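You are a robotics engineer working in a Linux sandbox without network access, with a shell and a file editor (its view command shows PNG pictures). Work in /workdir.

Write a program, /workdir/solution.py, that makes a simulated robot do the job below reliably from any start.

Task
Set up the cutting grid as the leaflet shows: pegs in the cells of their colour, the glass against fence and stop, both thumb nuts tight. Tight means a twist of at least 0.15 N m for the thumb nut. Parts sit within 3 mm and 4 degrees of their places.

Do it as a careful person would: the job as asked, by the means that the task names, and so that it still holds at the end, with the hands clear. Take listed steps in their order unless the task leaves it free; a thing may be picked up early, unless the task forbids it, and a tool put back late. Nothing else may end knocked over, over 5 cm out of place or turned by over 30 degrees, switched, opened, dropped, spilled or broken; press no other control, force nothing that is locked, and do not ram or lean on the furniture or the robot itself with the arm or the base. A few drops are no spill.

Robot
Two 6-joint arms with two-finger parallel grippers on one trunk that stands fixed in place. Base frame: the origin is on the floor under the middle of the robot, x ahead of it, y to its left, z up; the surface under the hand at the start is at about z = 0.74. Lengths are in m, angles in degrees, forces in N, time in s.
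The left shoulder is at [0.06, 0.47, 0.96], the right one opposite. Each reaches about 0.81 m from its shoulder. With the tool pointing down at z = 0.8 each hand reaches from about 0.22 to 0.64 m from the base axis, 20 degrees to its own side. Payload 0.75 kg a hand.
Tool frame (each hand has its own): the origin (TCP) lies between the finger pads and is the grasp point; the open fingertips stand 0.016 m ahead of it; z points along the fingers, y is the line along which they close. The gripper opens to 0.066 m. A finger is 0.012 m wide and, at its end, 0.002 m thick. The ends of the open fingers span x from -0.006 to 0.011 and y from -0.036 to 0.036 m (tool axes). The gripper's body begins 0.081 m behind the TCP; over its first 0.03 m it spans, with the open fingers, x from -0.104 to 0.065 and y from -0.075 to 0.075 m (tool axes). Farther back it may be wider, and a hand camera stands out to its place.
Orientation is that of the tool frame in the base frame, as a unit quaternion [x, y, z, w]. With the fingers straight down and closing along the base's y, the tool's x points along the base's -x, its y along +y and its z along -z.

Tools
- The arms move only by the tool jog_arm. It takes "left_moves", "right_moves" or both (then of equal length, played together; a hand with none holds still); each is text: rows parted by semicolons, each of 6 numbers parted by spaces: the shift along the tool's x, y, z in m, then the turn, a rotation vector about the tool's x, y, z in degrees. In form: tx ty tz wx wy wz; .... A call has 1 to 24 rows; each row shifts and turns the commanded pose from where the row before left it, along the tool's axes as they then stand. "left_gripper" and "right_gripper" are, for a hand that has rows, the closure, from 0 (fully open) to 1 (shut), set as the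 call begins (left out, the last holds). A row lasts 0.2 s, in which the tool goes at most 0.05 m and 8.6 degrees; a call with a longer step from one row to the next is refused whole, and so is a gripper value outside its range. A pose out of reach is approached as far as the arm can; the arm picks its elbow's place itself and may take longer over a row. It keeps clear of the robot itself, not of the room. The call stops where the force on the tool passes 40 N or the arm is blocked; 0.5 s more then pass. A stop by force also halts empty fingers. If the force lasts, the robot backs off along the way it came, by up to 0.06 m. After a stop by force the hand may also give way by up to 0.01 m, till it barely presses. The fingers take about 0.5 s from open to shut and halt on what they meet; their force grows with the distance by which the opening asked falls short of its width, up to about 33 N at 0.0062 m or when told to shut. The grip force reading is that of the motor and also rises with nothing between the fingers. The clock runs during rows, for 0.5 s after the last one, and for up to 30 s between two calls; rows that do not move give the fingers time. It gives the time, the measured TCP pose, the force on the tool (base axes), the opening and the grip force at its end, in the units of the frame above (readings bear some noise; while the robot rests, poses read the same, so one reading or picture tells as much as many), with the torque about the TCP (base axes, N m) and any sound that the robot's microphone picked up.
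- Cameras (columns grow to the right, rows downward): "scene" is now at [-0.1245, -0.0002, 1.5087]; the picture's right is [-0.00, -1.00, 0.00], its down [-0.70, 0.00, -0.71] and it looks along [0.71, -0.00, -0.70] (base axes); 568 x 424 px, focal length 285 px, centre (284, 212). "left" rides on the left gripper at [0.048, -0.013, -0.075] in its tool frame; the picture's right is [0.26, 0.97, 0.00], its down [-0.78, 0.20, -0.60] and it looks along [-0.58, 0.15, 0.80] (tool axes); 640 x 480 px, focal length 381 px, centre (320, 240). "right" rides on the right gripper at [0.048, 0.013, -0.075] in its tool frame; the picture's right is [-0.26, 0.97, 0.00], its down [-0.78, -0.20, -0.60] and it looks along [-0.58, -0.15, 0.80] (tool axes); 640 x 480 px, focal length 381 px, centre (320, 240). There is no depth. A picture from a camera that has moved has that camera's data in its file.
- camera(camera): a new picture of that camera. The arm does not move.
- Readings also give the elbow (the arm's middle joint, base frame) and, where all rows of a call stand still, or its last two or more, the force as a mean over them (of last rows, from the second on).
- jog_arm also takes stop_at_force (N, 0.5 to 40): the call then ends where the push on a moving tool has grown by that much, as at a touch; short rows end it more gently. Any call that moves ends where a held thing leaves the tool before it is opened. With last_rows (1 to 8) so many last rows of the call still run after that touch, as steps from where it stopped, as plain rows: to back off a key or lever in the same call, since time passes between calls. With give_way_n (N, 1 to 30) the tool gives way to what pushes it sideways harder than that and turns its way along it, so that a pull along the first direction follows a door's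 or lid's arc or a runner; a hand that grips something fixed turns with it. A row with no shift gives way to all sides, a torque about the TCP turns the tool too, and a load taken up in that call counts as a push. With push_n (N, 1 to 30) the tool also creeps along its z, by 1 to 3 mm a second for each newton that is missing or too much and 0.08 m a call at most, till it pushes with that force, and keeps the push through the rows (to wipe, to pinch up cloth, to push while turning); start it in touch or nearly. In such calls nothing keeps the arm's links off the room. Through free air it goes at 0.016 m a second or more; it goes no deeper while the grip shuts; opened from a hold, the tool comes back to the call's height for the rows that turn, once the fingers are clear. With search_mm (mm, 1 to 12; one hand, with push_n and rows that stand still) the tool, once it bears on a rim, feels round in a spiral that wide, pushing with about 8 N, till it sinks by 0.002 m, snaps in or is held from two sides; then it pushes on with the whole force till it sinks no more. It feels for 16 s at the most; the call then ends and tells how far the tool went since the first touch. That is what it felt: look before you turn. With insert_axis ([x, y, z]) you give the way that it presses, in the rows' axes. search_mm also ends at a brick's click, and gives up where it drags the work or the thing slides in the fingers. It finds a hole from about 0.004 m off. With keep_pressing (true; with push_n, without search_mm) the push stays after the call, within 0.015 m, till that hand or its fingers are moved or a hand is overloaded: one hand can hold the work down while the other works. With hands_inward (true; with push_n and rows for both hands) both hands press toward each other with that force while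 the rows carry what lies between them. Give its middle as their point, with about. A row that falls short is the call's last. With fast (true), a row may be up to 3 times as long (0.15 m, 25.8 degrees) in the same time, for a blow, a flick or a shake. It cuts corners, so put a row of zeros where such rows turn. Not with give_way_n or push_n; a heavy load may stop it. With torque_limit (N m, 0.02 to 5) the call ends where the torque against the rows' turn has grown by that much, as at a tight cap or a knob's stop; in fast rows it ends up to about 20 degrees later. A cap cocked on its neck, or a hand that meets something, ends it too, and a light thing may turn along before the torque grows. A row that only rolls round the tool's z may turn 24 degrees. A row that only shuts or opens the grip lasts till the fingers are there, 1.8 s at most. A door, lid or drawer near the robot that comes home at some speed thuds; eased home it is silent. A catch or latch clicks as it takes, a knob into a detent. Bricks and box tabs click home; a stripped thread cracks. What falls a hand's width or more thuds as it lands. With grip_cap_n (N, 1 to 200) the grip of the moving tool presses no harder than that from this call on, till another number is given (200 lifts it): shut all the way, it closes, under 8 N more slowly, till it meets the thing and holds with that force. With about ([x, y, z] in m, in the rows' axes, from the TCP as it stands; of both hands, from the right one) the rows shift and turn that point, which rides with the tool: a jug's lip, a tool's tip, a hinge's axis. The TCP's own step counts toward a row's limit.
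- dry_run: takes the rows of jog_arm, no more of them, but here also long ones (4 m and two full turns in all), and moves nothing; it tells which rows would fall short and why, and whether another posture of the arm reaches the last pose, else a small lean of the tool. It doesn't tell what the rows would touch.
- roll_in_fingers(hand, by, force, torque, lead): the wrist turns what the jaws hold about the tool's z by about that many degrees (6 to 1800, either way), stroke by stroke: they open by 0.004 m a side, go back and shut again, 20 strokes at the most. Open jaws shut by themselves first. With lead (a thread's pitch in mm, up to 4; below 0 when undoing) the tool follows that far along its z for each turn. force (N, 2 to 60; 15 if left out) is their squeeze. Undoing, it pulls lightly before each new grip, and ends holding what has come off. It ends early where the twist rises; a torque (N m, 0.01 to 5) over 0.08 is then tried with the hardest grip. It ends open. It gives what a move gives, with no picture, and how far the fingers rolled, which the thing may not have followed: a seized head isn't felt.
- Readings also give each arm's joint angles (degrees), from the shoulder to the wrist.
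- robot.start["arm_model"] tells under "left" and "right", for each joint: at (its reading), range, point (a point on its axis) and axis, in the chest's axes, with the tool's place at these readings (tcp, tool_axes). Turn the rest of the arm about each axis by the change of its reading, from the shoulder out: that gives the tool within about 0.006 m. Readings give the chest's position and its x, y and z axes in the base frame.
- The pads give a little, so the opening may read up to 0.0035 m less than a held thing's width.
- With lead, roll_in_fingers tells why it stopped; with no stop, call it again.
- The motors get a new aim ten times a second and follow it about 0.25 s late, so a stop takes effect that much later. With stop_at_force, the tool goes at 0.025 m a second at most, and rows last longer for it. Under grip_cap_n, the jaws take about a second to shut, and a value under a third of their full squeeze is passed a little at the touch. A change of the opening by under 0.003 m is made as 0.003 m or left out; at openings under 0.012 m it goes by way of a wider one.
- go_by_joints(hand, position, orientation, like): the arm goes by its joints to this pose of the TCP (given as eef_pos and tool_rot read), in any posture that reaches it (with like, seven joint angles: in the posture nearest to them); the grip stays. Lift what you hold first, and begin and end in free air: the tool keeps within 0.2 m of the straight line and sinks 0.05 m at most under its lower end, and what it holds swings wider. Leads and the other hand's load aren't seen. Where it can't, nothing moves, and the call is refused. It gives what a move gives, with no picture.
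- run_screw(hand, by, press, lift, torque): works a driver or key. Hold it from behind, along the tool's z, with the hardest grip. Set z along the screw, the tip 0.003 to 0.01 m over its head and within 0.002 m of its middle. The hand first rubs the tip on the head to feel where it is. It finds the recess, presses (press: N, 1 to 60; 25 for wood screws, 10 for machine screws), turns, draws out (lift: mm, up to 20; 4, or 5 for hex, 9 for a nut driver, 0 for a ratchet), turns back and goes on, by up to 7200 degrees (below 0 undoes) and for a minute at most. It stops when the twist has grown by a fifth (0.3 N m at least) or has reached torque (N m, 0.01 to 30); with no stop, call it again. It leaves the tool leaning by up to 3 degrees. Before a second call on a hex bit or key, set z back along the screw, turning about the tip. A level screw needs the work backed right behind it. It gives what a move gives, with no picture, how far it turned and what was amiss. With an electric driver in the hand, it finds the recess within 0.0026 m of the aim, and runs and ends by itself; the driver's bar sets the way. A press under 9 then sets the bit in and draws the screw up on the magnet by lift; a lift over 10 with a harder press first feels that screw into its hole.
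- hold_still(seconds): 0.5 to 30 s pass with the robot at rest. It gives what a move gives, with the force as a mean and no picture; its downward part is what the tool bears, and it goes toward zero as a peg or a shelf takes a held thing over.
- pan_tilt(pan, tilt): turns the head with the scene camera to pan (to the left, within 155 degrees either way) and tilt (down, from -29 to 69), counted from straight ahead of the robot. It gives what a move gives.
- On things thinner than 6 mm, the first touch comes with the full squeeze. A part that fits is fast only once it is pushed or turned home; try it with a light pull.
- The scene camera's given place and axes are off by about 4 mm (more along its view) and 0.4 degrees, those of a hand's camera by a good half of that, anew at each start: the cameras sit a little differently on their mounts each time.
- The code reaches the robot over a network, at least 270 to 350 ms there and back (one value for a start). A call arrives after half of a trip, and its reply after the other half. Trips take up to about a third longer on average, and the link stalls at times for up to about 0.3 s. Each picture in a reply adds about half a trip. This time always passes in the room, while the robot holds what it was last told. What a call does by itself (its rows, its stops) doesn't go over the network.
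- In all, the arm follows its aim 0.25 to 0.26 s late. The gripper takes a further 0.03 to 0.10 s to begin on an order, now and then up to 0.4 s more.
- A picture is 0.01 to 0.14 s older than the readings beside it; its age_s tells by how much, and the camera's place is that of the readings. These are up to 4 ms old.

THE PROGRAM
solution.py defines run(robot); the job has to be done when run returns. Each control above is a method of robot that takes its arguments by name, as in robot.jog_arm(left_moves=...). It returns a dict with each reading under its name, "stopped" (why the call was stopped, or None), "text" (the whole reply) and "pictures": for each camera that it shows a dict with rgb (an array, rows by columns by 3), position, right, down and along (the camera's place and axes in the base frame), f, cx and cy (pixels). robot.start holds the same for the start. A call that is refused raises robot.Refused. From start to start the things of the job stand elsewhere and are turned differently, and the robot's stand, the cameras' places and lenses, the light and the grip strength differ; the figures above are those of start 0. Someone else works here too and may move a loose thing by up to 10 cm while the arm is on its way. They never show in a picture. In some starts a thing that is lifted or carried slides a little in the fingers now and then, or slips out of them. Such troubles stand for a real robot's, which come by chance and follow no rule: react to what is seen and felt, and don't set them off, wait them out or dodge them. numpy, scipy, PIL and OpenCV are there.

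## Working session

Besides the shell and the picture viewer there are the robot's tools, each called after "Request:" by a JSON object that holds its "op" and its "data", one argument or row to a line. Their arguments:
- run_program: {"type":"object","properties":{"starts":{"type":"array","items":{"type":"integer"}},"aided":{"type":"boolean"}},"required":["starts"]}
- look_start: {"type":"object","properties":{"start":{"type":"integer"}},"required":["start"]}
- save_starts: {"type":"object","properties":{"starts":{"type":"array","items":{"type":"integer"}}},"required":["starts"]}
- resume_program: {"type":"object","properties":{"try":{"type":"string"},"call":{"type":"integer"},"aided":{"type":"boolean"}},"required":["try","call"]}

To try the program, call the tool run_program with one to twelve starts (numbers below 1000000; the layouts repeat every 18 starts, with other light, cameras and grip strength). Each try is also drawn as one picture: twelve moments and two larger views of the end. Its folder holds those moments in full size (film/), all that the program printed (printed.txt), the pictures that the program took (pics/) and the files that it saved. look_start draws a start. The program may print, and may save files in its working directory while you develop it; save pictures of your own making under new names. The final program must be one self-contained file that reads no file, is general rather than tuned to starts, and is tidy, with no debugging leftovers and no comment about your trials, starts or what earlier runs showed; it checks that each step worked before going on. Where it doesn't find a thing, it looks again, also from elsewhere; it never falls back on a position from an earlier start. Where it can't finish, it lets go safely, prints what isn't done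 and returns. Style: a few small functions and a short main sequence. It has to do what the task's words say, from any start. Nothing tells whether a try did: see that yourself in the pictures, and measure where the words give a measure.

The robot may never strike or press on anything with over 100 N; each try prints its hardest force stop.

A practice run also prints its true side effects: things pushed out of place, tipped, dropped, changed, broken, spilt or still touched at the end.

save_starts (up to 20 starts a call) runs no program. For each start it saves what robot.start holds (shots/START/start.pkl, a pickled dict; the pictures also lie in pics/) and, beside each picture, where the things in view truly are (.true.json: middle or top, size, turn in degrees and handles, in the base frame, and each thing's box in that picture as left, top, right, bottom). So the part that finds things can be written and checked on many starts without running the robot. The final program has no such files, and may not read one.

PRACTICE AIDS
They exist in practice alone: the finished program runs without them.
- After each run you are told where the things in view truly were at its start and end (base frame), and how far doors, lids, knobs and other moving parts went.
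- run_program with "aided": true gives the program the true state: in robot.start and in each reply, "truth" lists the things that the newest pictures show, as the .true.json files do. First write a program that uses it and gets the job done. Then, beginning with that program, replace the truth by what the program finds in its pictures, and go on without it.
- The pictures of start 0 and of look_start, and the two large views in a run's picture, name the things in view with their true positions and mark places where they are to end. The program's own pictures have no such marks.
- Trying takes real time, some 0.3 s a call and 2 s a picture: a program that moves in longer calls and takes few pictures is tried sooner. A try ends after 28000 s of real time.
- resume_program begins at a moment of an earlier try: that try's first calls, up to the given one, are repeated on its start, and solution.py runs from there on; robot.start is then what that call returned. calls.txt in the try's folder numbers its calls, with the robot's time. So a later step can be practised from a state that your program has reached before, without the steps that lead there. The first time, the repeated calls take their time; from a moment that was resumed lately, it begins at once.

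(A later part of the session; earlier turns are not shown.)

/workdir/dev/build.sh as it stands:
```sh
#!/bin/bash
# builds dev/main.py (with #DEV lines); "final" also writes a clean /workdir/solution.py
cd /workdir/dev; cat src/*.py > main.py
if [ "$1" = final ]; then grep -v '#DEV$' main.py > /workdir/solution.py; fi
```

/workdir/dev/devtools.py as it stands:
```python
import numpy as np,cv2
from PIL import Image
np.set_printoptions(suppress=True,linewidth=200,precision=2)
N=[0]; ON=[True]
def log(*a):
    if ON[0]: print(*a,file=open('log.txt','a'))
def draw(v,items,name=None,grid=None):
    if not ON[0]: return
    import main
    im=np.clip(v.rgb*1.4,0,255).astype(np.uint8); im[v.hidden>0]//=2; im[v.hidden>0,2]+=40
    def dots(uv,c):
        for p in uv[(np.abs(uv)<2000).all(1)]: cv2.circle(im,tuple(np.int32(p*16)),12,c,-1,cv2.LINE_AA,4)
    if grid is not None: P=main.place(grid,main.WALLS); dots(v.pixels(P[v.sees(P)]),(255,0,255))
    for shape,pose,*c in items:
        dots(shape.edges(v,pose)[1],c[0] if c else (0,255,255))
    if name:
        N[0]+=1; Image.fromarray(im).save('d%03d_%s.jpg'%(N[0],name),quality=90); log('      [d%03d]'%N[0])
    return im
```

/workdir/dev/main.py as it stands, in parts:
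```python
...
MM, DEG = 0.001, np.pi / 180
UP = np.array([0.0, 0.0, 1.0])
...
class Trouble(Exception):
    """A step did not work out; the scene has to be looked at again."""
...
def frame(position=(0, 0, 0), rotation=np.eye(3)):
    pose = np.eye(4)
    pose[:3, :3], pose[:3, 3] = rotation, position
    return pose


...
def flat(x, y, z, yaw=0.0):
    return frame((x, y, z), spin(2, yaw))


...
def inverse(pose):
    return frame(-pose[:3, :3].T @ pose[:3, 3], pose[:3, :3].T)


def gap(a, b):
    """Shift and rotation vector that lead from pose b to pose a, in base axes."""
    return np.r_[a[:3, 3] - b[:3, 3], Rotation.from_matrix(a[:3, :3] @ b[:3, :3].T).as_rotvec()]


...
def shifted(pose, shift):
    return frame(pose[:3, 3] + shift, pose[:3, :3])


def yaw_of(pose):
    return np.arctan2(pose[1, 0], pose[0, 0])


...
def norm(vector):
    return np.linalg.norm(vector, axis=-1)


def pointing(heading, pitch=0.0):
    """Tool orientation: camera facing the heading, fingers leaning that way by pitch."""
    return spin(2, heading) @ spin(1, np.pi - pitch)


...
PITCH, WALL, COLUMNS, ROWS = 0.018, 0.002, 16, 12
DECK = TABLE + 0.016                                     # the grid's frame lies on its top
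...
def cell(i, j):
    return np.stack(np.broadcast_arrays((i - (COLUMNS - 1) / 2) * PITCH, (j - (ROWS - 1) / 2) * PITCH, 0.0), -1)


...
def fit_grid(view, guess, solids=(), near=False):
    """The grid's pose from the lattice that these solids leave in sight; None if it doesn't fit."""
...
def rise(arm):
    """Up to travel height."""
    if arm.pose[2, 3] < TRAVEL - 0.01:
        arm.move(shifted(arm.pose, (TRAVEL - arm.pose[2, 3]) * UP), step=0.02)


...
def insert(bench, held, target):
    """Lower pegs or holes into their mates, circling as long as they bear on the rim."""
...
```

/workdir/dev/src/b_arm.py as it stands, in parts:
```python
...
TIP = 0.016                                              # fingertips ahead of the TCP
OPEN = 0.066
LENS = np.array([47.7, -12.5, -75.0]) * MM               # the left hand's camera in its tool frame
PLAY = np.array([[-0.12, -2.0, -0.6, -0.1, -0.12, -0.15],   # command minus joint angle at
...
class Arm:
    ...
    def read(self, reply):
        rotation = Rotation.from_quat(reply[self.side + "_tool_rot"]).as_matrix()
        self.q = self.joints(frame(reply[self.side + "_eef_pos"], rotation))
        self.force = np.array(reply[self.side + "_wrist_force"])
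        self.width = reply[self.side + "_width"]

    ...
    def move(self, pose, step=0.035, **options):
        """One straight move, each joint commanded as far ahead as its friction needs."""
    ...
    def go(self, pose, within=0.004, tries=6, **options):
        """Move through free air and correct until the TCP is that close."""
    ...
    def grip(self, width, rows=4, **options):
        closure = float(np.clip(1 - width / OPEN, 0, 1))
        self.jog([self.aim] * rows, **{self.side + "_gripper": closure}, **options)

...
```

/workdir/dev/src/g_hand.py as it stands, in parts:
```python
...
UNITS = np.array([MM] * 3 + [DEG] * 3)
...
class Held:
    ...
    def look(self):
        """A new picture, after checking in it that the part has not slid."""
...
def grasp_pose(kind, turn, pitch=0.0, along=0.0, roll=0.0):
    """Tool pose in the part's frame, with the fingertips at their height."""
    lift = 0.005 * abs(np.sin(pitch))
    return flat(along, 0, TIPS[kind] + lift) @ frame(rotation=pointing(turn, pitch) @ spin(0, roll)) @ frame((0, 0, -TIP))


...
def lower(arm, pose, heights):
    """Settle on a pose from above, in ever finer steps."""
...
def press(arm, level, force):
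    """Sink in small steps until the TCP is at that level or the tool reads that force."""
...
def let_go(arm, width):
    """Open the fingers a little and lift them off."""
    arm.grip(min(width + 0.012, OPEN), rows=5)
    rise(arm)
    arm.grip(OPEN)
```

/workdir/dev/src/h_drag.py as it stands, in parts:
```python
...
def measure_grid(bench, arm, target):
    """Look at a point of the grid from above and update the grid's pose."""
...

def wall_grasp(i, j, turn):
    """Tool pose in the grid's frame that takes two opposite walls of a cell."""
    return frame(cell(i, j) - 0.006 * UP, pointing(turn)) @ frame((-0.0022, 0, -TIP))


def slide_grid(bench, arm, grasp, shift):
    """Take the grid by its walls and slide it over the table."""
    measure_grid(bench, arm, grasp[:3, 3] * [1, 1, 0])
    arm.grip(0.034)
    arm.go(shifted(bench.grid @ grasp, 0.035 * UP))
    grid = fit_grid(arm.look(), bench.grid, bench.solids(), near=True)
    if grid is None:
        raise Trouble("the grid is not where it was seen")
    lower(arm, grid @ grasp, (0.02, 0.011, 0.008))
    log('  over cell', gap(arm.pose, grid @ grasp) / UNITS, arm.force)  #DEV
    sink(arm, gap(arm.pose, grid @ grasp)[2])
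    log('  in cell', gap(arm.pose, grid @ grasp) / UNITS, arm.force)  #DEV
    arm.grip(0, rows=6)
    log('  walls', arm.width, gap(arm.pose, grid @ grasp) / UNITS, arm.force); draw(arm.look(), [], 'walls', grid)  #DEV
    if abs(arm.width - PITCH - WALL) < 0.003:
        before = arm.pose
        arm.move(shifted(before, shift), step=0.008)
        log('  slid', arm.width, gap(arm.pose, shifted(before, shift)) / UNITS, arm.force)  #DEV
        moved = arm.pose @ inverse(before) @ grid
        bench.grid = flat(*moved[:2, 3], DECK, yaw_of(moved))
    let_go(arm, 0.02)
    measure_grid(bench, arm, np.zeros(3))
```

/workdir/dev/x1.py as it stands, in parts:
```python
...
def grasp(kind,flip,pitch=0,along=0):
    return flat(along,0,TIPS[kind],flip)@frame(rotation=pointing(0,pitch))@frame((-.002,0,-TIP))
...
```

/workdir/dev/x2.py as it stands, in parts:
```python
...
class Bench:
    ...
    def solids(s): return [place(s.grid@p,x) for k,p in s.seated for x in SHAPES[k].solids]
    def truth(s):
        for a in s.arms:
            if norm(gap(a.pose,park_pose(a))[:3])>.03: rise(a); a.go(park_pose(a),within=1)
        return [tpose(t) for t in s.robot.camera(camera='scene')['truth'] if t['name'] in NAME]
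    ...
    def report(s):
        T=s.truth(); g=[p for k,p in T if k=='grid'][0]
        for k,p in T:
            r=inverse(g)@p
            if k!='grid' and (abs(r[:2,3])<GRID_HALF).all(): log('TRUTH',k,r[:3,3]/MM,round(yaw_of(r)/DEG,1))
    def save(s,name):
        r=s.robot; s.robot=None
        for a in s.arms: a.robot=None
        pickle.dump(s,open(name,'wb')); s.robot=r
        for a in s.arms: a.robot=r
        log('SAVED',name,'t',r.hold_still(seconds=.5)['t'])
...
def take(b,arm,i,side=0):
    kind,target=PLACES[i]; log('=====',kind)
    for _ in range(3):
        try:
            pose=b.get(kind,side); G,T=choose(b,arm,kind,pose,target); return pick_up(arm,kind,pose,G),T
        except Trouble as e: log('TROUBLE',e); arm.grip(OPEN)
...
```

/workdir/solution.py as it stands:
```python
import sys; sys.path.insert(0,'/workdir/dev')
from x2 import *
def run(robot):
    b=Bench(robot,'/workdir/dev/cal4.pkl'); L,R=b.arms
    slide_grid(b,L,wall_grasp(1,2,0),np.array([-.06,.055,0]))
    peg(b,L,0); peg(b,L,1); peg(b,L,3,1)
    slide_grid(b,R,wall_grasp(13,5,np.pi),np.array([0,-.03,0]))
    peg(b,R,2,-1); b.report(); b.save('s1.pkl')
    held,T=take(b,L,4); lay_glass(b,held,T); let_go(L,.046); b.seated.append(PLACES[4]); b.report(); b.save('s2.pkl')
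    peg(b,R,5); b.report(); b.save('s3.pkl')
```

Request:
{"op": "run_program", "data": {
  "starts": [4],
  "aided": true
}}

```text
start 4: the program crashed; ended at 55 s after 21 calls; force stops 0; side effects: cg grid is still touched; picture: runs/024_start4/film.png
truly, at the start (base frame, m): waffle cutting grid middle [0.402, -0.096, 0.748], turned -94.0 degrees; squaring fence middle [0.443, 0.325, 0.752], turned 139.0 degrees; glass stop middle [0.46, 0.143, 0.753], turned -167.0 degrees; bar foot middle [0.37, 0.182, 0.757], turned -91.0 degrees; bar foot middle [0.31, -0.416, 0.757], turned -27.0 degrees; long teal glass strip middle [0.556, 0.21, 0.759], turned -90.0 degrees; guide bar middle [0.54, -0.361, 0.747], turned 28.0 degrees; thumb nut middle [0.433, -0.283, 0.748], turned -176.0 degrees; thumb nut middle [0.326, -0.297, 0.748], turned 140.0 degrees; strip rest middle [0.556, 0.21, 0.749], turned -90.0 degrees
truly, at the end (base frame, m): waffle cutting grid middle [0.423, -0.083, 0.805], turned -64.0 degrees; squaring fence middle [0.443, 0.325, 0.752], turned 139.0 degrees; glass stop middle [0.46, 0.143, 0.753], turned -167.0 degrees; bar foot middle [0.37, 0.182, 0.757], turned -91.0 degrees; bar foot middle [0.31, -0.416, 0.757], turned -27.0 degrees; guide bar middle [0.54, -0.361, 0.747], turned 28.0 degrees; thumb nut middle [0.433, -0.283, 0.748], turned -176.0 degrees; thumb nut middle [0.326, -0.297, 0.748], turned 140.0 degrees; strip rest middle [0.556, 0.21, 0.749], turned -90.0 degrees; cutting grid leaflet middle [0.757, 0.005, 0.873], turned -75.0 degrees
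Traceback (most recent call last):
  File "solution.py", line 5, in run
    slide_grid(b,L,wall_grasp(1,2,0),np.array([-.06,.055,0]))
    ~~~~~~~~~~^^^^^^^^^^^^^^^^^^^^^^^^^^^^^^^^^^^^^^^^^^^^^^^
  File "/workdir/dev/main.py", line 783, in slide_grid
    measure_grid(bench, arm, np.zeros(3))
    ~~~~~~~~~~~~^^^^^^^^^^^^^^^^^^^^^^^^^
  File "/workdir/dev/main.py", line 752, in measure_grid
    raise Trouble("the grid is not where it was seen")
main.Trouble: the grid is not where it was seen
```

```bash
cd /workdir && W=150 dev/lg 024 | grep -vE "grid fit|in hand|wide miss|hover miss|press"
```

```text
  over cell [-0.69  0.86  6.53  0.28  0.07  0.05] [-4.4  8.6  3. ]
  in cell [-0.4   0.75  6.44  0.28 -0.09  0.21] [-3.   6.  10.7]
  walls 0.0 [-1.39  0.67  1.63  0.36  0.31  0.21] [-3.2  4.9  4.4]
```

```bash
cd /workdir/dev && python - <<'E'
s=open('src/h_drag.py').read()
old=s[s.index("def wall_grasp"):]
new='''def wall_grasp(i, j, turn):
    """Tool pose in the grid's frame, leaning so that a corner of each finger dips in beside this cell."""
    return flat(*cell(i, j), turn) @ frame((-0.003, 0, -0.0045), pointing(0, 25 * DEG)) @ frame((-HEEL, 0, -TIP))


def slide_grid(bench, arm, grasp, shift):
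    """Take the grid by two of its walls and slide it over the table."""
    measure_grid(bench, arm, grasp[:3, 3] * [1, 1, 0])
    arm.grip(0.034)
    arm.go(shifted(bench.grid @ grasp, 0.035 * UP))
    grid = fit_grid(arm.look(), bench.grid, bench.solids(), near=True)
    if grid is None:
        raise Trouble("the grid is not where it was seen")
    lower(arm, grid @ grasp, (0.02, 0.009))
    log('  over cell', gap(arm.pose, grid @ grasp) / UNITS, arm.force)  #DEV
    press(arm, (grid @ grasp)[2, 3], arm.force[2] + 4)
    log('  in cell', gap(arm.pose, grid @ grasp) / UNITS, arm.force)  #DEV
    if gap(arm.pose, grid @ grasp)[2] > 0.002:
        raise Trouble("the fingers did not get into the grid")
    arm.grip(0, rows=6)
    log('  walls', arm.width, gap(arm.pose, grid @ grasp) / UNITS, arm.force); draw(arm.look(), [], 'walls', grid)  #DEV
    if abs(arm.width - PITCH - WALL) > 0.004:
        raise Trouble("the fingers did not get the grid")
    before = arm.pose
    arm.move(shifted(before, shift), step=0.008)
    log('  slid', arm.width, gap(arm.pose, shifted(before, shift)) / UNITS, arm.force)  #DEV
    moved = arm.pose @ inverse(before) @ grid
    bench.grid = flat(*moved[:2, 3], DECK, yaw_of(moved))
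    let_go(arm, 0.018)
    measure_grid(bench, arm, np.zeros(3))

'''
s=s.replace(old,new)
open('src/h_drag.py','w').write(s)
s=open('src/b_arm.py').read()
s=s.replace("OPEN = 0.066\n","HEEL, TOE = 0.009, -0.005                                 # their two corners along the tool's x\nOPEN = 0.066\n")
open('src/b_arm.py','w').write(s)
s=open('src/g_hand.py').read()
s=s.replace("lift = 0.005 * abs(np.sin(pitch))","lift = max(HEEL * np.sin(pitch), TOE * np.sin(pitch))")
open('src/g_hand.py','w').write(s)
E
./build.sh
```

```text
(no output)
```

Request:
{"op": "run_program", "data": {
  "starts": [4],
  "aided": true
}}

```text
start 4: the program crashed; ended at 28 s after 10 calls; force stops 0; side effects: none; picture: runs/025_start4/film.png
truly, at the start (base frame, m): waffle cutting grid middle [0.402, -0.096, 0.748], turned -94.0 degrees; squaring fence middle [0.443, 0.325, 0.752], turned 139.0 degrees; glass stop middle [0.46, 0.143, 0.753], turned -167.0 degrees; bar foot middle [0.37, 0.182, 0.757], turned -91.0 degrees; bar foot middle [0.31, -0.416, 0.757], turned -27.0 degrees; long teal glass strip middle [0.556, 0.21, 0.759], turned -90.0 degrees; guide bar middle [0.54, -0.361, 0.747], turned 28.0 degrees; thumb nut middle [0.433, -0.283, 0.748], turned -176.0 degrees; thumb nut middle [0.326, -0.297, 0.748], turned 140.0 degrees; strip rest middle [0.556, 0.21, 0.749], turned -90.0 degrees
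truly, at the end (base frame, m): waffle cutting grid middle [0.482, -0.067, 0.748], turned -95.0 degrees; squaring fence middle [0.443, 0.325, 0.752], turned 139.0 degrees; glass stop middle [0.46, 0.143, 0.753], turned -167.0 degrees; bar foot middle [0.37, 0.182, 0.757], turned -91.0 degrees; bar foot middle [0.31, -0.416, 0.757], turned -27.0 degrees; guide bar middle [0.54, -0.361, 0.747], turned 28.0 degrees; thumb nut middle [0.433, -0.283, 0.748], turned -176.0 degrees; thumb nut middle [0.326, -0.297, 0.748], turned 140.0 degrees; strip rest middle [0.556, 0.21, 0.749], turned -90.0 degrees; cutting grid leaflet middle [0.757, 0.005, 0.873], turned -75.0 degrees
Traceback (most recent call last):
  File "solution.py", line 5, in run
    slide_grid(b,L,wall_grasp(1,2,0),np.array([-.06,.055,0]))
    ~~~~~~~~~~^^^^^^^^^^^^^^^^^^^^^^^^^^^^^^^^^^^^^^^^^^^^^^^
  File "/workdir/dev/main.py", line 770, in slide_grid
    raise Trouble("the grid is not where it was seen")
main.Trouble: the grid is not where it was seen
```

```bash
cd /workdir && W=150 dev/lg 025 | grep -vE "grid fit|in hand|wide miss|hover miss|press"
```

```text
(no output)
```

```bash
cd /workdir/dev && cat >> x2.py <<'E'
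def regrid(b):
    g=[p for k,p in b.truth() if k=='grid'][0]
    if norm(gap(g,b.grid)[:3])>.015: b.grid=g
def drag(b,arm,cellturn,to):
    for _ in range(3):
        try: return slide_grid(b,arm,wall_grasp(*cellturn),np.r_[to-b.grid[:2,3],0])
        except Trouble as e: log('TROUBLE',e); rise(arm); arm.grip(OPEN); regrid(b)
def step(b,arm,i,side=0,fn=None):
    for _ in range(3):
        held,T=take(b,arm,i,side)
        try:
            (fn or insert)(b,held,T); let_go(arm,held.width-.004*(i==4)); b.seated.append(PLACES[i]); return
        except Trouble as e:
            log('TROUBLE',e); rise(arm); arm.go(shifted(held.origin,.03*UP)); lower(arm,held.origin,(.01,.004)); press(arm,held.origin[2,3],arm.force[2]+3); let_go(arm,held.width); regrid(b)
E
cd ..; cat > solution.py <<'E'
import sys; sys.path.insert(0,'/workdir/dev')
from x2 import *
def run(robot):
    b=Bench(robot,'/workdir/dev/cal4.pkl'); L,R=b.arms
    drag(b,L,(1,2,0),np.array([.34,-.045]))
    step(b,L,0); step(b,L,1); step(b,L,3,1)
    drag(b,R,(13,5,np.pi),np.array([.335,-.07]))
    step(b,R,2,-1); b.report(); b.save('s1.pkl')
    step(b,L,4,0,lay_glass); b.report(); b.save('s2.pkl')
    step(b,R,5); b.report(); b.save('s3.pkl')
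E
```

```text
(no output)
```

Request:
{"op": "run_program", "data": {
  "starts": [4],
  "aided": true
}}

```text
start 4: the program crashed; ended at 319 s after 162 calls; force stops 0; side effects: none; picture: runs/026_start4/film.png
truly, at the start (base frame, m): waffle cutting grid middle [0.402, -0.096, 0.748], turned -94.0 degrees; squaring fence middle [0.443, 0.325, 0.752], turned 139.0 degrees; glass stop middle [0.46, 0.143, 0.753], turned -167.0 degrees; bar foot middle [0.37, 0.182, 0.757], turned -91.0 degrees; bar foot middle [0.31, -0.416, 0.757], turned -27.0 degrees; long teal glass strip middle [0.556, 0.21, 0.759], turned -90.0 degrees; guide bar middle [0.54, -0.361, 0.747], turned 28.0 degrees; thumb nut middle [0.433, -0.283, 0.748], turned -176.0 degrees; thumb nut middle [0.326, -0.297, 0.748], turned 140.0 degrees; strip rest middle [0.556, 0.21, 0.749], turned -90.0 degrees
truly, at the end (base frame, m): waffle cutting grid middle [0.345, -0.06, 0.748], turned -94.0 degrees; squaring fence middle [0.305, 0.023, 0.758], turned 86.0 degrees; glass stop middle [0.353, 0.056, 0.759], turned -94.0 degrees; bar foot middle [0.264, -0.055, 0.763], turned -94.0 degrees; bar foot middle [0.31, -0.416, 0.757], turned -27.0 degrees; long teal glass strip middle [0.556, 0.21, 0.759], turned -90.0 degrees; guide bar middle [0.54, -0.361, 0.747], turned 28.0 degrees; thumb nut middle [0.326, -0.297, 0.748], turned 140.0 degrees; strip rest middle [0.556, 0.21, 0.749], turned -90.0 degrees
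Traceback (most recent call last):
  File "/workdir/dev/x2.py", line 51, in drag
    try: return slide_grid(b,arm,wall_grasp(*cellturn),np.r_[to-b.grid[:2,3],0])
                ~~~~~~~~~~^^^^^^^^^^^^^^^^^^^^^^^^^^^^^^^^^^^^^^^^^^^^^^^^^^^^^^
  File "/workdir/dev/main.py", line 787, in slide_grid
    measure_grid(bench, arm, np.zeros(3))
    ~~~~~~~~~~~~^^^^^^^^^^^^^^^^^^^^^^^^^
  File "/workdir/dev/main.py", line 748, in measure_grid
    arm.go(viewpoint(arm, place(bench.grid, target), 0, 0, TABLE + 0.14), within=1)
    ~~~~~~^^^^^^^^^^^^^^^^^^^^^^^^^^^^^^^^^^^^^^^^^^^^^^^^^^^^^^^^^^^^^^^^^^^^^^^^^
  File "/workdir/dev/main.py", line 232, in go
    raise Trouble(f"the {self.side} arm was stopped on its way")
main.Trouble: the right arm was stopped on its way

During handling of the above exception, another exception occurred:

Traceback (most recent call last):
  File "solution.py", line 7, in run
    drag(b,R,(13,5,np.pi),np.array([.335,-.07]))
    ~~~~^^^^^^^^^^^^^^^^^^^^^^^^^^^^^^^^^^^^^^^^
  File "/workdir/dev/x2.py", line 52, in drag
    except Trouble as e: log('TROUBLE',e); rise(arm); arm.grip(OPEN); regrid(b)
                                                                      ~~~~~~^^^
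  File "/workdir/dev/x2.py", line 47, in regrid
    g=[p for k,p in b.truth() if k=='grid'][0]
                    ~~~~~~~^^
  File "/workdir/dev/x2.py", line 11, in truth
    if norm(gap(a.pose,park_pose(a))[:3])>.03: rise(a); a.go(park_pose(a),within=1)
                                                        ~~~~^^^^^^^^^^^^^^^^^^^^^^^
  File "/workdir/dev/main.py", line 232, in go
    raise Trouble(f"the {self.side} arm was stopped on its way")
main.Trouble: the left arm was stopped on its way
```

```bash
cd /workdir && W=130 dev/lg 026 | grep -vE "grid fit|in hand|wide miss|hover miss|press|locate|low miss"
```

```text
  over cell [ 0.88 -0.76  9.39 -0.38 -0.33  0.19] [ 1.9 -2.1  3.7]
  in cell [ 0.52  1.35  0.19  0.22 -0.1   0.13] [-3.9  3.2  3.8]
  walls 0.0203 [ 0.72  1.16  0.08  0.05 -0.12  0.05] [-2.7  4.6  6.2]
  slid 0.0203 [ 4.07 -2.34  0.23 -0.57 -0.08  0.35] [ 8.7 -8.5 -6.8]
===== stop
elbows 62.909511425163984 69.26717716625423
  at grasp [-0.97  0.54 -0.8   0.34  0.21 -0.1 ] [-3.7  3.2  3.2]
  gripped stop 0.0171 [ 0.   -1.12  0.    0.03  0.   -0.03] end 0.9880425669252872
   circled [-0.06 -1.3   6.2  -0.85  0.09 -0.31] [-4.4  6.3  2.6]
  pushed miss [-0.42 -0.74  0.56 -0.67  0.15 -0.13] [-4.6  6.   6.6]
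===== fence
elbows 98.22954223179981 72.72678308494706
  at grasp [ 0.06 -0.34  0.2  -0.06 -0.55 -0.05] [-2.1  1.1  3.7]
  gripped fence 0.0171 [ 0.    0.17  0.   -0.74  0.   -0.02] end 0.20032361149787903
   circled [-0.25 -0.95  9.35 -0.17 -0.13  0.04] [ 1.5 -2.8 13.3]
   circled [ 0.18  0.2   4.16  0.15 -0.1   0.2 ] [ 1.4 -1.7  1.9]
  pushed miss [ 1.01  0.03  0.6  -0.02 -0.02 -0.03] [-1.9  3.  11.7]
===== foot
elbows 91.35883071899241 48.590009578691216
  at grasp [ 0.01 -0.21 -0.31 -0.17  0.06 -0.46] [ 1.9 -2.2  3.7]
  gripped foot 0.0209 [ 0.    0.16  0.   -0.08 -0.    0.35] end -0.3005107194185257
   circled [-1.19  0.16  4.64 -0.1   0.73  0.07] [ 1.9 -6.3  2.3]
  pushed miss [-0.06 -0.15  0.53  0.1   0.44  0.19] [-1.8  5.1  7.2]
  over cell [ 2.25  1.96 10.82  0.39 -0.37  0.12] [ 1.4 -0.1  4.2]
  in cell [ 1.57  2.54  0.76  0.76 -0.37  0.2 ] [ 0.2 -3.2  8.7]
  walls 0.0203 [ 1.99  2.69  0.66  0.83 -0.44  0.1 ] [-4.2 -3.4  6.4]
  slid 0.0203 [ 3.8   4.93  0.61  0.58 -0.29  0.01] [ 8.6  8.1 -5.2]
TROUBLE the right arm was stopped on its way
```

```bash
cd /workdir && sed -i 's/^def drag(b,arm,cellturn,to):/def drag(b,arm,cellturn,to):\n    b.truth()/' dev/x2.py
```

```text
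(no output)
```

Request:
{"op": "run_program", "data": {
  "starts": [4],
  "aided": true
}}

```text
start 4: the program ran to its end; ended at 711 s after 375 calls; force stops 0; side effects: none; picture: runs/027_start4/film.png
truly, at the start (base frame, m): waffle cutting grid middle [0.402, -0.096, 0.748], turned -94.0 degrees; squaring fence middle [0.443, 0.325, 0.752], turned 139.0 degrees; glass stop middle [0.46, 0.143, 0.753], turned -167.0 degrees; bar foot middle [0.37, 0.182, 0.757], turned -91.0 degrees; bar foot middle [0.31, -0.416, 0.757], turned -27.0 degrees; long teal glass strip middle [0.556, 0.21, 0.759], turned -90.0 degrees; guide bar middle [0.54, -0.361, 0.747], turned 28.0 degrees; thumb nut middle [0.433, -0.283, 0.748], turned -176.0 degrees; thumb nut middle [0.326, -0.297, 0.748], turned 140.0 degrees; strip rest middle [0.556, 0.21, 0.749], turned -90.0 degrees
truly, at the end (base frame, m): waffle cutting grid middle [0.371, -0.064, 0.748], turned -92.0 degrees; squaring fence middle [0.328, 0.018, 0.758], turned 88.0 degrees; glass stop middle [0.374, 0.053, 0.759], turned -92.0 degrees; bar foot middle [0.29, -0.062, 0.763], turned -91.0 degrees; bar foot middle [0.452, -0.066, 0.763], turned 89.0 degrees; long teal glass strip middle [0.556, 0.208, 0.759], turned -91.0 degrees; guide bar middle [0.37, -0.064, 0.767], turned 89.0 degrees; thumb nut middle [0.433, -0.283, 0.748], turned -176.0 degrees; thumb nut middle [0.326, -0.297, 0.748], turned 140.0 degrees
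```

```bash
cd /workdir && W=130 dev/lg 027 | grep -E "TROUBLE|circled|pushed|====" | head -20;  W=130 dev/lg 027 | sed -n '/= glass/,$p' | grep -vE "grid fit"
```

```text
===== stop
  pushed miss [ 0.21 -0.71  0.36  0.05 -0.13 -0.15] [-3.6  4.3  9.9]
===== fence
   circled [-0.59 -1.4   9.45 -0.61 -0.29 -0.01] [-0.7  0.6 11.4]
   circled [ 0.   -0.18  4.22 -0.44 -0.44 -0.01] [-1.9  4.2  2.9]
  pushed miss [ 0.79 -0.01  0.41 -0.61 -0.3  -0.14] [ 0.5 -0.5 10.6]
===== foot
  pushed miss [-0.13 35.81  0.5   0.09 -0.37  0.05] [-1.   4.6  8.2]
===== foot
   circled [ 1.74 -1.75  7.95 -0.79 -0.59  0.03] [-3.4 -3.8  8.4]
   circled [-0.54  0.4   2.54 -0.21 -0.03  0.11] [-1.5 -0.7  3.4]
  pushed miss [ 1.23 -0.03 -1.   -0.26 -0.24  0.12] [-3.1 -3.5  6.8]
===== glass
TROUBLE the glass has slipped in the fingers
===== glass
TROUBLE the glass has slipped in the fingers
===== glass
TROUBLE the glass has slipped in the fingers
===== bar
   circled [-1.19 -0.1   8.47 -0.52  0.31 -0.06] [-3.  -5.8  2. ]
===== glass
elbows 42.33012628950174 13.201974179999564
  locate glass 0.91 0.61 [-1.61 -6.27 -0.    0.    0.   -1.56]
  locate glass 1.0 0.99 [-0.4  -0.37 -0.    0.    0.    0.25]
   press -1.5 [-6.6  3.8  3. ]
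  at grasp [-1.45  0.69 -3.49  0.21  0.44 -0.01] [-6.6  3.8  3. ]
  gripped glass 0.0493 [ 0.   -1.05  0.    0.24 -0.   -0.07] end 0.8127223700284958
  in hand glass 0.0493 -0.06
  in hand glass 0.0493 -3.72
  wide miss [-5.93 -3.16 25.85 -0.49  0.45 -0.08] [-4.8  6.4 -0.1]
  in hand glass 0.0493 -15.01
TROUBLE the glass has slipped in the fingers
   press 2.8 [-4.6  3.1  4.6]
   press -0.1 [-8.8  6.4  4.9]
===== glass
elbows 42.993112643120185 12.247733104675063
  locate glass 0.9 0.58 [-1.1  -5.86 -0.    0.    0.   -1.5 ]
  locate glass 1.0 0.97 [-0.08 -0.26 -0.    0.    0.    0.2 ]
   press 0.3 [-9.9  6.7  2.4]
  at grasp [-1.6   0.18 -1.72  0.6   0.7  -0.09] [-9.9  6.7  2.4]
  gripped glass 0.0493 [ 0.   -1.52  0.    0.62 -0.    0.29] end 0.07242894917726517
  in hand glass 0.0493 -0.17
  in hand glass 0.0493 -0.14
  wide miss [-2.   -1.57 33.51  0.28 -0.68 -0.09] [ 1.2 -4.8  0.9]
  in hand glass 0.0493 -17.65
TROUBLE the glass has slipped in the fingers
   press 3.1 [-5.4  3.1  5.6]
   press 0.5 [-4.   2.4  4.7]
   press 0.0 [ 4.4 -2.7  4.9]
===== glass
elbows 42.82342487170331 12.040933355126839
  locate glass 0.99 0.59 [-1.06 -5.95 -0.    0.    0.   -0.84]
  locate glass 1.0 0.97 [-0.29 -0.41 -0.    0.    0.    0.31]
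   press 1.0 [-10.9   6.8   3. ]
   press -0.8 [-9.7  5.8  3.9]
  at grasp [-0.62  0.1  -2.78  0.62  0.05  0.29] [-9.7  5.8  3.9]
  gripped glass 0.0493 [ 0.   -0.34  0.   -0.02  0.   -0.28] end -0.5503621771931648
  in hand glass 0.0493 -0.16
  in hand glass 0.0493 -0.16
  wide miss [-1.13 -1.86 37.13  0.35 -0.86  0.08] [-7.2 12.4  0.5]
  in hand glass 0.0493 -17.96
TROUBLE the glass has slipped in the fingers
   press 4.8 [-8.8  4.1  4.2]
   press 2.5 [-9.1  3.8  4.7]
   press 0.1 [-6.   2.   7.1]
TRUTH fence [-80.45 -45.84 -10.  ] 180.0
TRUTH stop [-117.03   -1.09  -10.  ] 90.0
TRUTH foot [  0.83 -81.02 -10.  ] -0.0
TRUTH foot [ -0.83  81.02 -10.  ] -179.0
SAVED s2.pkl t 633.7
===== bar
elbows 71.33879685872392 67.00335296196043
  locate bar 0.86 0.99 [-10.83  -7.81   0.     0.    -0.    -1.39]
  locate bar 1.0 1.0 [ 0.08 -1.62  0.   -0.   -0.   -0.2 ]
  at grasp [-1.79  0.82 -2.09  0.33  0.53 -0.18] [-5.5 -0.2  3.2]
  gripped bar 0.0238 [ 0.   -1.56  0.    0.43 -0.    0.26] end 1.7229410409927368
  in hand bar 0.0238 -0.1
  in hand bar 0.0238 -0.32
  wide miss [ 0.14  0.27 32.26  0.33 -0.14 -0.15] [ -7.7 -13.4  -1. ]
  in hand bar 0.0238 -0.34
  hover miss [ 0.84  0.64  7.94  0.12 -0.2   0.28] [2.5 3.4 3.2]
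  in hand bar 0.0238 -0.32
  low miss [ 0.33  0.77  1.7  -0.18  0.14 -0.07] [-2.  -1.7  2.1]
  in hand bar 0.0238 -0.34
  low miss [ 0.34  0.87  1.39 -0.15  0.13 -0.1 ] [-3.9 -4.5  0.8]
  in hand bar 0.0238 -0.34
  low miss [ 0.41 -0.2   0.39 -0.4   0.07 -0.09] [-0.6 -1.3  2.5]
   press 14.3 [-0.9 -1.4  3.7]
   press 13.6 [-3.  -3.   6.2]
   circled [-1.19 -0.1   8.47 -0.52  0.31 -0.06] [-3.  -5.8  2. ]
   press 8.4 [-1.7 -1.9  2.6]
   press 4.9 [-1.3 -3.3  2.9]
   press 2.3 [-0.6 -2.1  3.1]
   press 0.8 [-2.8 -5.3  5. ]
   press 0.7 [-2.3 -3.   8.7]
  in hand bar 0.0238 -2.93
  pushed miss [-1.18 -0.36 -1.17 -0.43  0.29 -0.13] [-2.3 -3.   8.7]
TRUTH fence [-80.45 -45.84 -10.  ] 180.0
TRUTH stop [-117.03   -1.09  -10.  ] 90.0
TRUTH foot [  0.83 -81.02 -10.  ] 1.0
TRUTH foot [ -0.83  81.02 -10.  ] -179.0
TRUTH bar [ 0.03 -1.    4.  ] -89.0
SAVED s3.pkl t 710.6
```

```bash
cd /workdir/dev; ls; cat build.sh; wc -l src/*.py; cat src/a_base.py src/b_arm.py
```

```text
__pycache__
build.sh
cal0.pkl
cal12.pkl
cal4.pkl
cal5.pkl
common.py
dbg.py
devtools.py
kin.py
lay.py
lg
lib0.py
main.py
plot.py
sheet0.png
sheet1.png
sheet2.png
show.py
src
t1.py
t10.py
t11.py
t12.py
t13.py
t14.py
t15.py
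t16.py
t2.py
t3.py
t4.py
t5.py
t6.py
t7.py
t8.py
t9.py
v.png
v2.png
vis0.py
x1.py
x2.py
#!/bin/bash
# builds dev/main.py (with #DEV lines); "final" also writes a clean /workdir/solution.py
cd /workdir/dev; cat src/*.py > main.py
if [ "$1" = final ]; then grep -v '#DEV$' main.py > /workdir/solution.py; fi
   87 src/a_base.py
  170 src/b_arm.py
  104 src/c_view.py
   89 src/d_grid.py
  104 src/e_parts.py
   56 src/f_cal.py
  132 src/g_hand.py
   46 src/h_drag.py
   63 src/i_fit.py
  851 total
"""Set up the glass cutting grid as its leaflet shows.

Both arms first calibrate themselves on the grid's lattice. Each part is then found by
the scene camera, measured by a hand camera, measured again in the fingers and steered
onto its place. Poses are 4x4 matrices; lengths are in m and angles in radians.
"""
import itertools

import cv2
import numpy as np
from scipy.ndimage import map_coordinates
from scipy.optimize import least_squares
from scipy.spatial.transform import Rotation

MM, DEG = 0.001, np.pi / 180
UP = np.array([0.0, 0.0, 1.0])
TABLE = 0.74
from devtools import log, draw  #DEV


class Trouble(Exception):
    """A step did not work out; the scene has to be looked at again."""


# ---------------------------------------------------------------- geometry

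def frame(position=(0, 0, 0), rotation=np.eye(3)):
    pose = np.eye(4)
    pose[:3, :3], pose[:3, 3] = rotation, position
    return pose


def spin(axis, angle):
    """Rotation matrix about axis 0, 1 or 2."""
    c, s, i, j = np.cos(angle), np.sin(angle), (axis + 1) % 3, (axis + 2) % 3
    matrix = np.eye(3)
    matrix[i, i], matrix[i, j], matrix[j, i], matrix[j, j] = c, -s, s, c
    return matrix


def flat(x, y, z, yaw=0.0):
    return frame((x, y, z), spin(2, yaw))


def nudge(step):
    """Pose from a shift and a rotation vector."""
    return frame(step[:3], cv2.Rodrigues(np.array(step[3:], float))[0])


def inverse(pose):
    return frame(-pose[:3, :3].T @ pose[:3, 3], pose[:3, :3].T)


def gap(a, b):
    """Shift and rotation vector that lead from pose b to pose a, in base axes."""
    return np.r_[a[:3, 3] - b[:3, 3], Rotation.from_matrix(a[:3, :3] @ b[:3, :3].T).as_rotvec()]


def place(pose, points):
    return np.asarray(points) @ pose[:3, :3].T + pose[:3, 3]


def shifted(pose, shift):
    return frame(pose[:3, 3] + shift, pose[:3, :3])


def yaw_of(pose):
    return np.arctan2(pose[1, 0], pose[0, 0])


def wrap(angle, period=2 * np.pi):
    return (angle + period / 2) % period - period / 2


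def norm(vector):
    return np.linalg.norm(vector, axis=-1)


def pointing(heading, pitch=0.0):
    """Tool orientation: camera facing the heading, fingers leaning that way by pitch."""
    return spin(2, heading) @ spin(1, np.pi - pitch)


def corners(low, high):
    return np.array(list(itertools.product(*zip(low, high))), float)


# ---------------------------------------------------------------- arms

TIP = 0.016                                              # fingertips ahead of the TCP
HEEL, TOE = 0.009, -0.005                                 # their two corners along the tool's x
OPEN = 0.066
LENS = np.array([47.7, -12.5, -75.0]) * MM               # the left hand's camera in its tool frame
PLAY = np.array([[-0.12, -2.0, -0.6, -0.1, -0.12, -0.15],   # command minus joint angle at
                 [0.12, -0.1, 0.0, 0.1, 0.12, 0.15]]) * DEG   # which a joint moves down / up
SLACK = np.array([0.03, 0.04, 0.05, 0.1, 0.1, 0.15]) * DEG   # errors not worth a correction


class Arm:
    """One arm: kinematics, calibration and moves that make up for joint friction."""

    def __init__(self, robot, side):
        self.robot, self.side = robot, side
        self.sign = 1 if side == "left" else -1
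        model = robot.start["arm_model"][side]
        points = np.array(model["point"] + [model["tcp"]])[[1, 3, 5, 7]]
        self.shoulder = points[0] + robot.start["chest position"]
        self.links = norm(np.diff(points, axis=0))
        self.offsets, self.mount = np.zeros(6), np.eye(4)
        picture = robot.start["pictures"][side]
        self.read(robot.start)
        tool, camera = self.forward(self.q), camera_pose(picture)
        self.lens = frame(LENS * [1, self.sign, 1], tool[:3, :3].T @ camera[:3, :3])
        self.bias = gap(camera, tool @ self.lens)[:3]
        self.white = white_level(picture)
        self.aim, self.play = self.q.copy(), PLAY.copy()

    def forward(self, q):
        upper = spin(2, q[0]) @ spin(1, q[1])
        fore = upper @ spin(1, q[2])
        hand = fore @ spin(2, q[3]) @ spin(1, q[4]) @ spin(2, q[5])
        return frame(self.shoulder + self.links @ [upper[:, 2], fore[:, 2], hand[:, 2]], hand)

    def joints(self, pose):
        upper, fore, hand = self.links
        x, y, z = wrist = pose[:3, 3] - hand * pose[:3, 2] - self.shoulder
        elbow = np.arccos(np.clip((wrist @ wrist - upper**2 - fore**2) / (2 * upper * fore), -1, 1))
        lift = np.arctan2(np.hypot(x, y), z) - np.arctan2(fore * np.sin(elbow), upper + fore * np.cos(elbow))
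        waist = np.arctan2(y, x)
        r = (spin(2, waist) @ spin(1, lift + elbow)).T @ pose[:3, :3]
        return np.array([waist, lift, elbow, np.arctan2(r[1, 2], r[0, 2]),
                         np.arccos(np.clip(r[2, 2], -1, 1)), np.arctan2(r[2, 1], -r[2, 0])])

    def ease(self, pose):
        """Angle by which the tightest joint stays inside its useful range."""
        q = self.joints(pose)
        return min(q[2] - 22 * DEG, 140 * DEG - q[2], 75 * DEG - abs(q[3]),
                   q[4] - 22 * DEG, 115 * DEG - q[4], 160 * DEG - abs(q[5]))

    def bearing(self, point):
        return np.arctan2(point[1] - self.shoulder[1], point[0] - self.shoulder[0])

    @property
    def pose(self):
        return self.forward(self.q + self.offsets)

    def read(self, reply):
        rotation = Rotation.from_quat(reply[self.side + "_tool_rot"]).as_matrix()
        self.q = self.joints(frame(reply[self.side + "_eef_pos"], rotation))
        self.force = np.array(reply[self.side + "_wrist_force"])
        self.width = reply[self.side + "_width"]

    def jog(self, path, **options):
        """Command these joint vectors, one row each. False if the arm was stopped."""
        poses = [self.forward(q) for q in [self.aim, *path]]
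        steps = [gap(inverse(a) @ b, np.eye(4)) for a, b in zip(poses, poses[1:])]
        rows = [" ".join(f"{v:.6f}" for v in (*s[:3], *s[3:] / DEG)) for s in steps]
        for first in range(0, len(rows), 24):
            reply = self.robot.jog_arm(**{self.side + "_moves": ";".join(rows[first:first + 24])}, **options)
            self.read(reply)
            print(self.side, len(rows), 'aim', (np.array(path[-1]) / DEG).round(2), 'lag', ((path[-1] - self.q) / DEG).round(2), (self.pose[:3, 3] / MM).round(1), self.force, self.width, options, reply['stopped'], reply['text'][reply['text'].index('head pan'):].split('\n')[1:], file=open('jog.txt', 'a'))  #DEV
            if reply["stopped"] or "out of reach" in reply["text"]:
                self.aim = self.q.copy()
                return False
        self.aim = np.array(path[-1])
        return True

    def line(self, first, last, step):
        """Joint vectors that take the TCP straight from first to last, within the arm's reach."""
        begin, end = self.forward(first)[:3, 3], self.forward(last)[:3, 3]
        turn = np.abs(last - first)
        angle = min(turn.sum(), turn[[0, 3, 5]].sum() + abs((last - first)[[1, 2, 4]].sum()) + turn[4])
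        count = int(max(norm(end - begin) / step, angle / (7.5 * DEG))) + 1
        path = []
        for share in np.arange(1, count) / count:
            pose = self.forward(first + share * (last - first))
            pose[:3, 3] = begin + share * (end - begin)
            wrist = pose[:3, 3] - self.links[2] * pose[:3, 2] - self.shoulder
            excess = max(norm(wrist) - 0.99 * self.links[:2].sum(), 0)
            path.append(self.joints(shifted(pose, -excess * wrist * [1, 1, 0] / norm(wrist[:2]))))
        return path + [last]

    def move(self, pose, step=0.035, **options):
        """One straight move, each joint commanded as far ahead as its friction needs."""
        before, goal = self.q, self.joints(pose) - self.offsets
        way, lag = goal - before, self.aim - before
        low, high = self.play + np.outer([0.12, -0.12], self.play[1] - self.play[0])
        lead = np.where(way > 0, np.maximum(high, lag), np.minimum(low, lag))
        lead = np.where(np.abs(way) > 1.5 * DEG, np.where(way > 0, self.play[1], self.play[0]), lead)
        first, aim = (np.where(np.abs(way) > SLACK, q + lead, self.aim) for q in (before, goal))
        if not self.jog(self.line(self.aim, first, 0.03) + self.line(first, aim, step) + [aim] * 2, **options):
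            return False
        for j in (1, 2):
            if abs(way[j]) > 1.5 * DEG and abs(self.q[j] - goal[j]) < 1.2 * DEG:
                self.play[int(way[j] > 0), j] += 0.7 * (goal[j] - self.q[j])
        return True

    def slopes(self):
        """Change of the fingertips' x, y, z and yaw with each joint."""
        tips = [self.forward(self.q + 1e-4 * row) @ frame((0, 0, TIP)) for row in np.eye(7, 6)]
        return np.array([gap(tip, tips[6])[[0, 1, 2, 5]] for tip in tips[:6]]).T / 1e-4

    def trim(self, pose):
        """A small step down or aside that spares the sticky waist and elbow: the wrist makes up."""
        miss, slopes = gap(pose @ frame((0, 0, TIP)), self.pose @ frame((0, 0, TIP)))[[0, 1, 2, 5]], self.slopes()
        step = np.zeros(6)
        step[[1, 3, 4, 5]] = np.linalg.solve(slopes[:, [1, 3, 4, 5]], miss)
        if step[1] < 0:
            step[1], step[3:] = 0, np.linalg.solve(slopes[[0, 1, 3], 3:], miss[[0, 1, 3]])
        aim = self.aim + step
        return self.jog(self.line(self.aim, aim, 0.003) + [aim] * 2)

    def circle(self, first, last, twist):
        """Wrist spiral between these radii, with some twisting to and fro."""
        count, centre, wrist = 21, self.aim, np.linalg.inv(self.slopes()[[0, 1, 3], 3:])
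        angles = np.arange(count) * 2 * np.pi / 7
        steps = np.c_[np.linspace(first, last, count)[:, None] * np.c_[np.cos(angles), np.sin(angles)],
                      twist * np.sin(angles * 1.4)]
        self.jog([centre + np.r_[0, 0, 0, wrist @ step] for step in steps] + [centre] * 2)

    def reset(self, pose):
        """Go to a pose by an absolute order, so that the command is known exactly again."""
        self.aim = self.joints(pose) - self.offsets
        order = self.forward(self.aim)
        self.read(self.robot.go_by_joints(hand=self.side, position=order[:3, 3].tolist(),
                                          orientation=Rotation.from_matrix(order[:3, :3]).as_quat().tolist()))

    def go(self, pose, within=0.004, tries=6, **options):
        """Move through free air and correct until the TCP is that close."""
        for _ in range(tries):
            if not self.move(pose, **options):
                raise Trouble(f"the {self.side} arm was stopped on its way")
            miss = gap(pose, self.pose)
            if norm(miss[:3]) < within and norm(miss[3:]) < max(within * 6, 0.3 * DEG):
                break

    def grip(self, width, rows=4, **options):
        closure = float(np.clip(1 - width / OPEN, 0, 1))
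        self.jog([self.aim] * rows, **{self.side + "_gripper": closure}, **options)

    def feel(self, force):
        """Press down and circle until the held part sinks into its hole."""
        before = self.pose  #DEV
        reply = self.robot.jog_arm(**{self.side + "_moves": ";".join(["0 0 0 0 0 0"] * 3)}, push_n=force, search_mm=4)
        self.read(reply)
        log('  FEEL', gap(self.pose, before) / UNITS, self.force, reply['stopped'], reply['text'][reply['text'].index('head pan'):].split('\n')[2:])  #DEV
        before = self.pose  #DEV
        self.reset(self.pose)
        log('   reset', gap(self.pose, before) / UNITS, self.force)  #DEV

    def look(self):
        picture = self.robot.camera(camera=self.side)["pictures"][self.side]
        q = self.joints(shifted(camera_pose(picture), -self.bias) @ inverse(self.lens))
        self.q, tool = q, self.forward(q + self.offsets)
        return View(picture, tool @ self.lens @ self.mount, self.white, tool, self.width)
```

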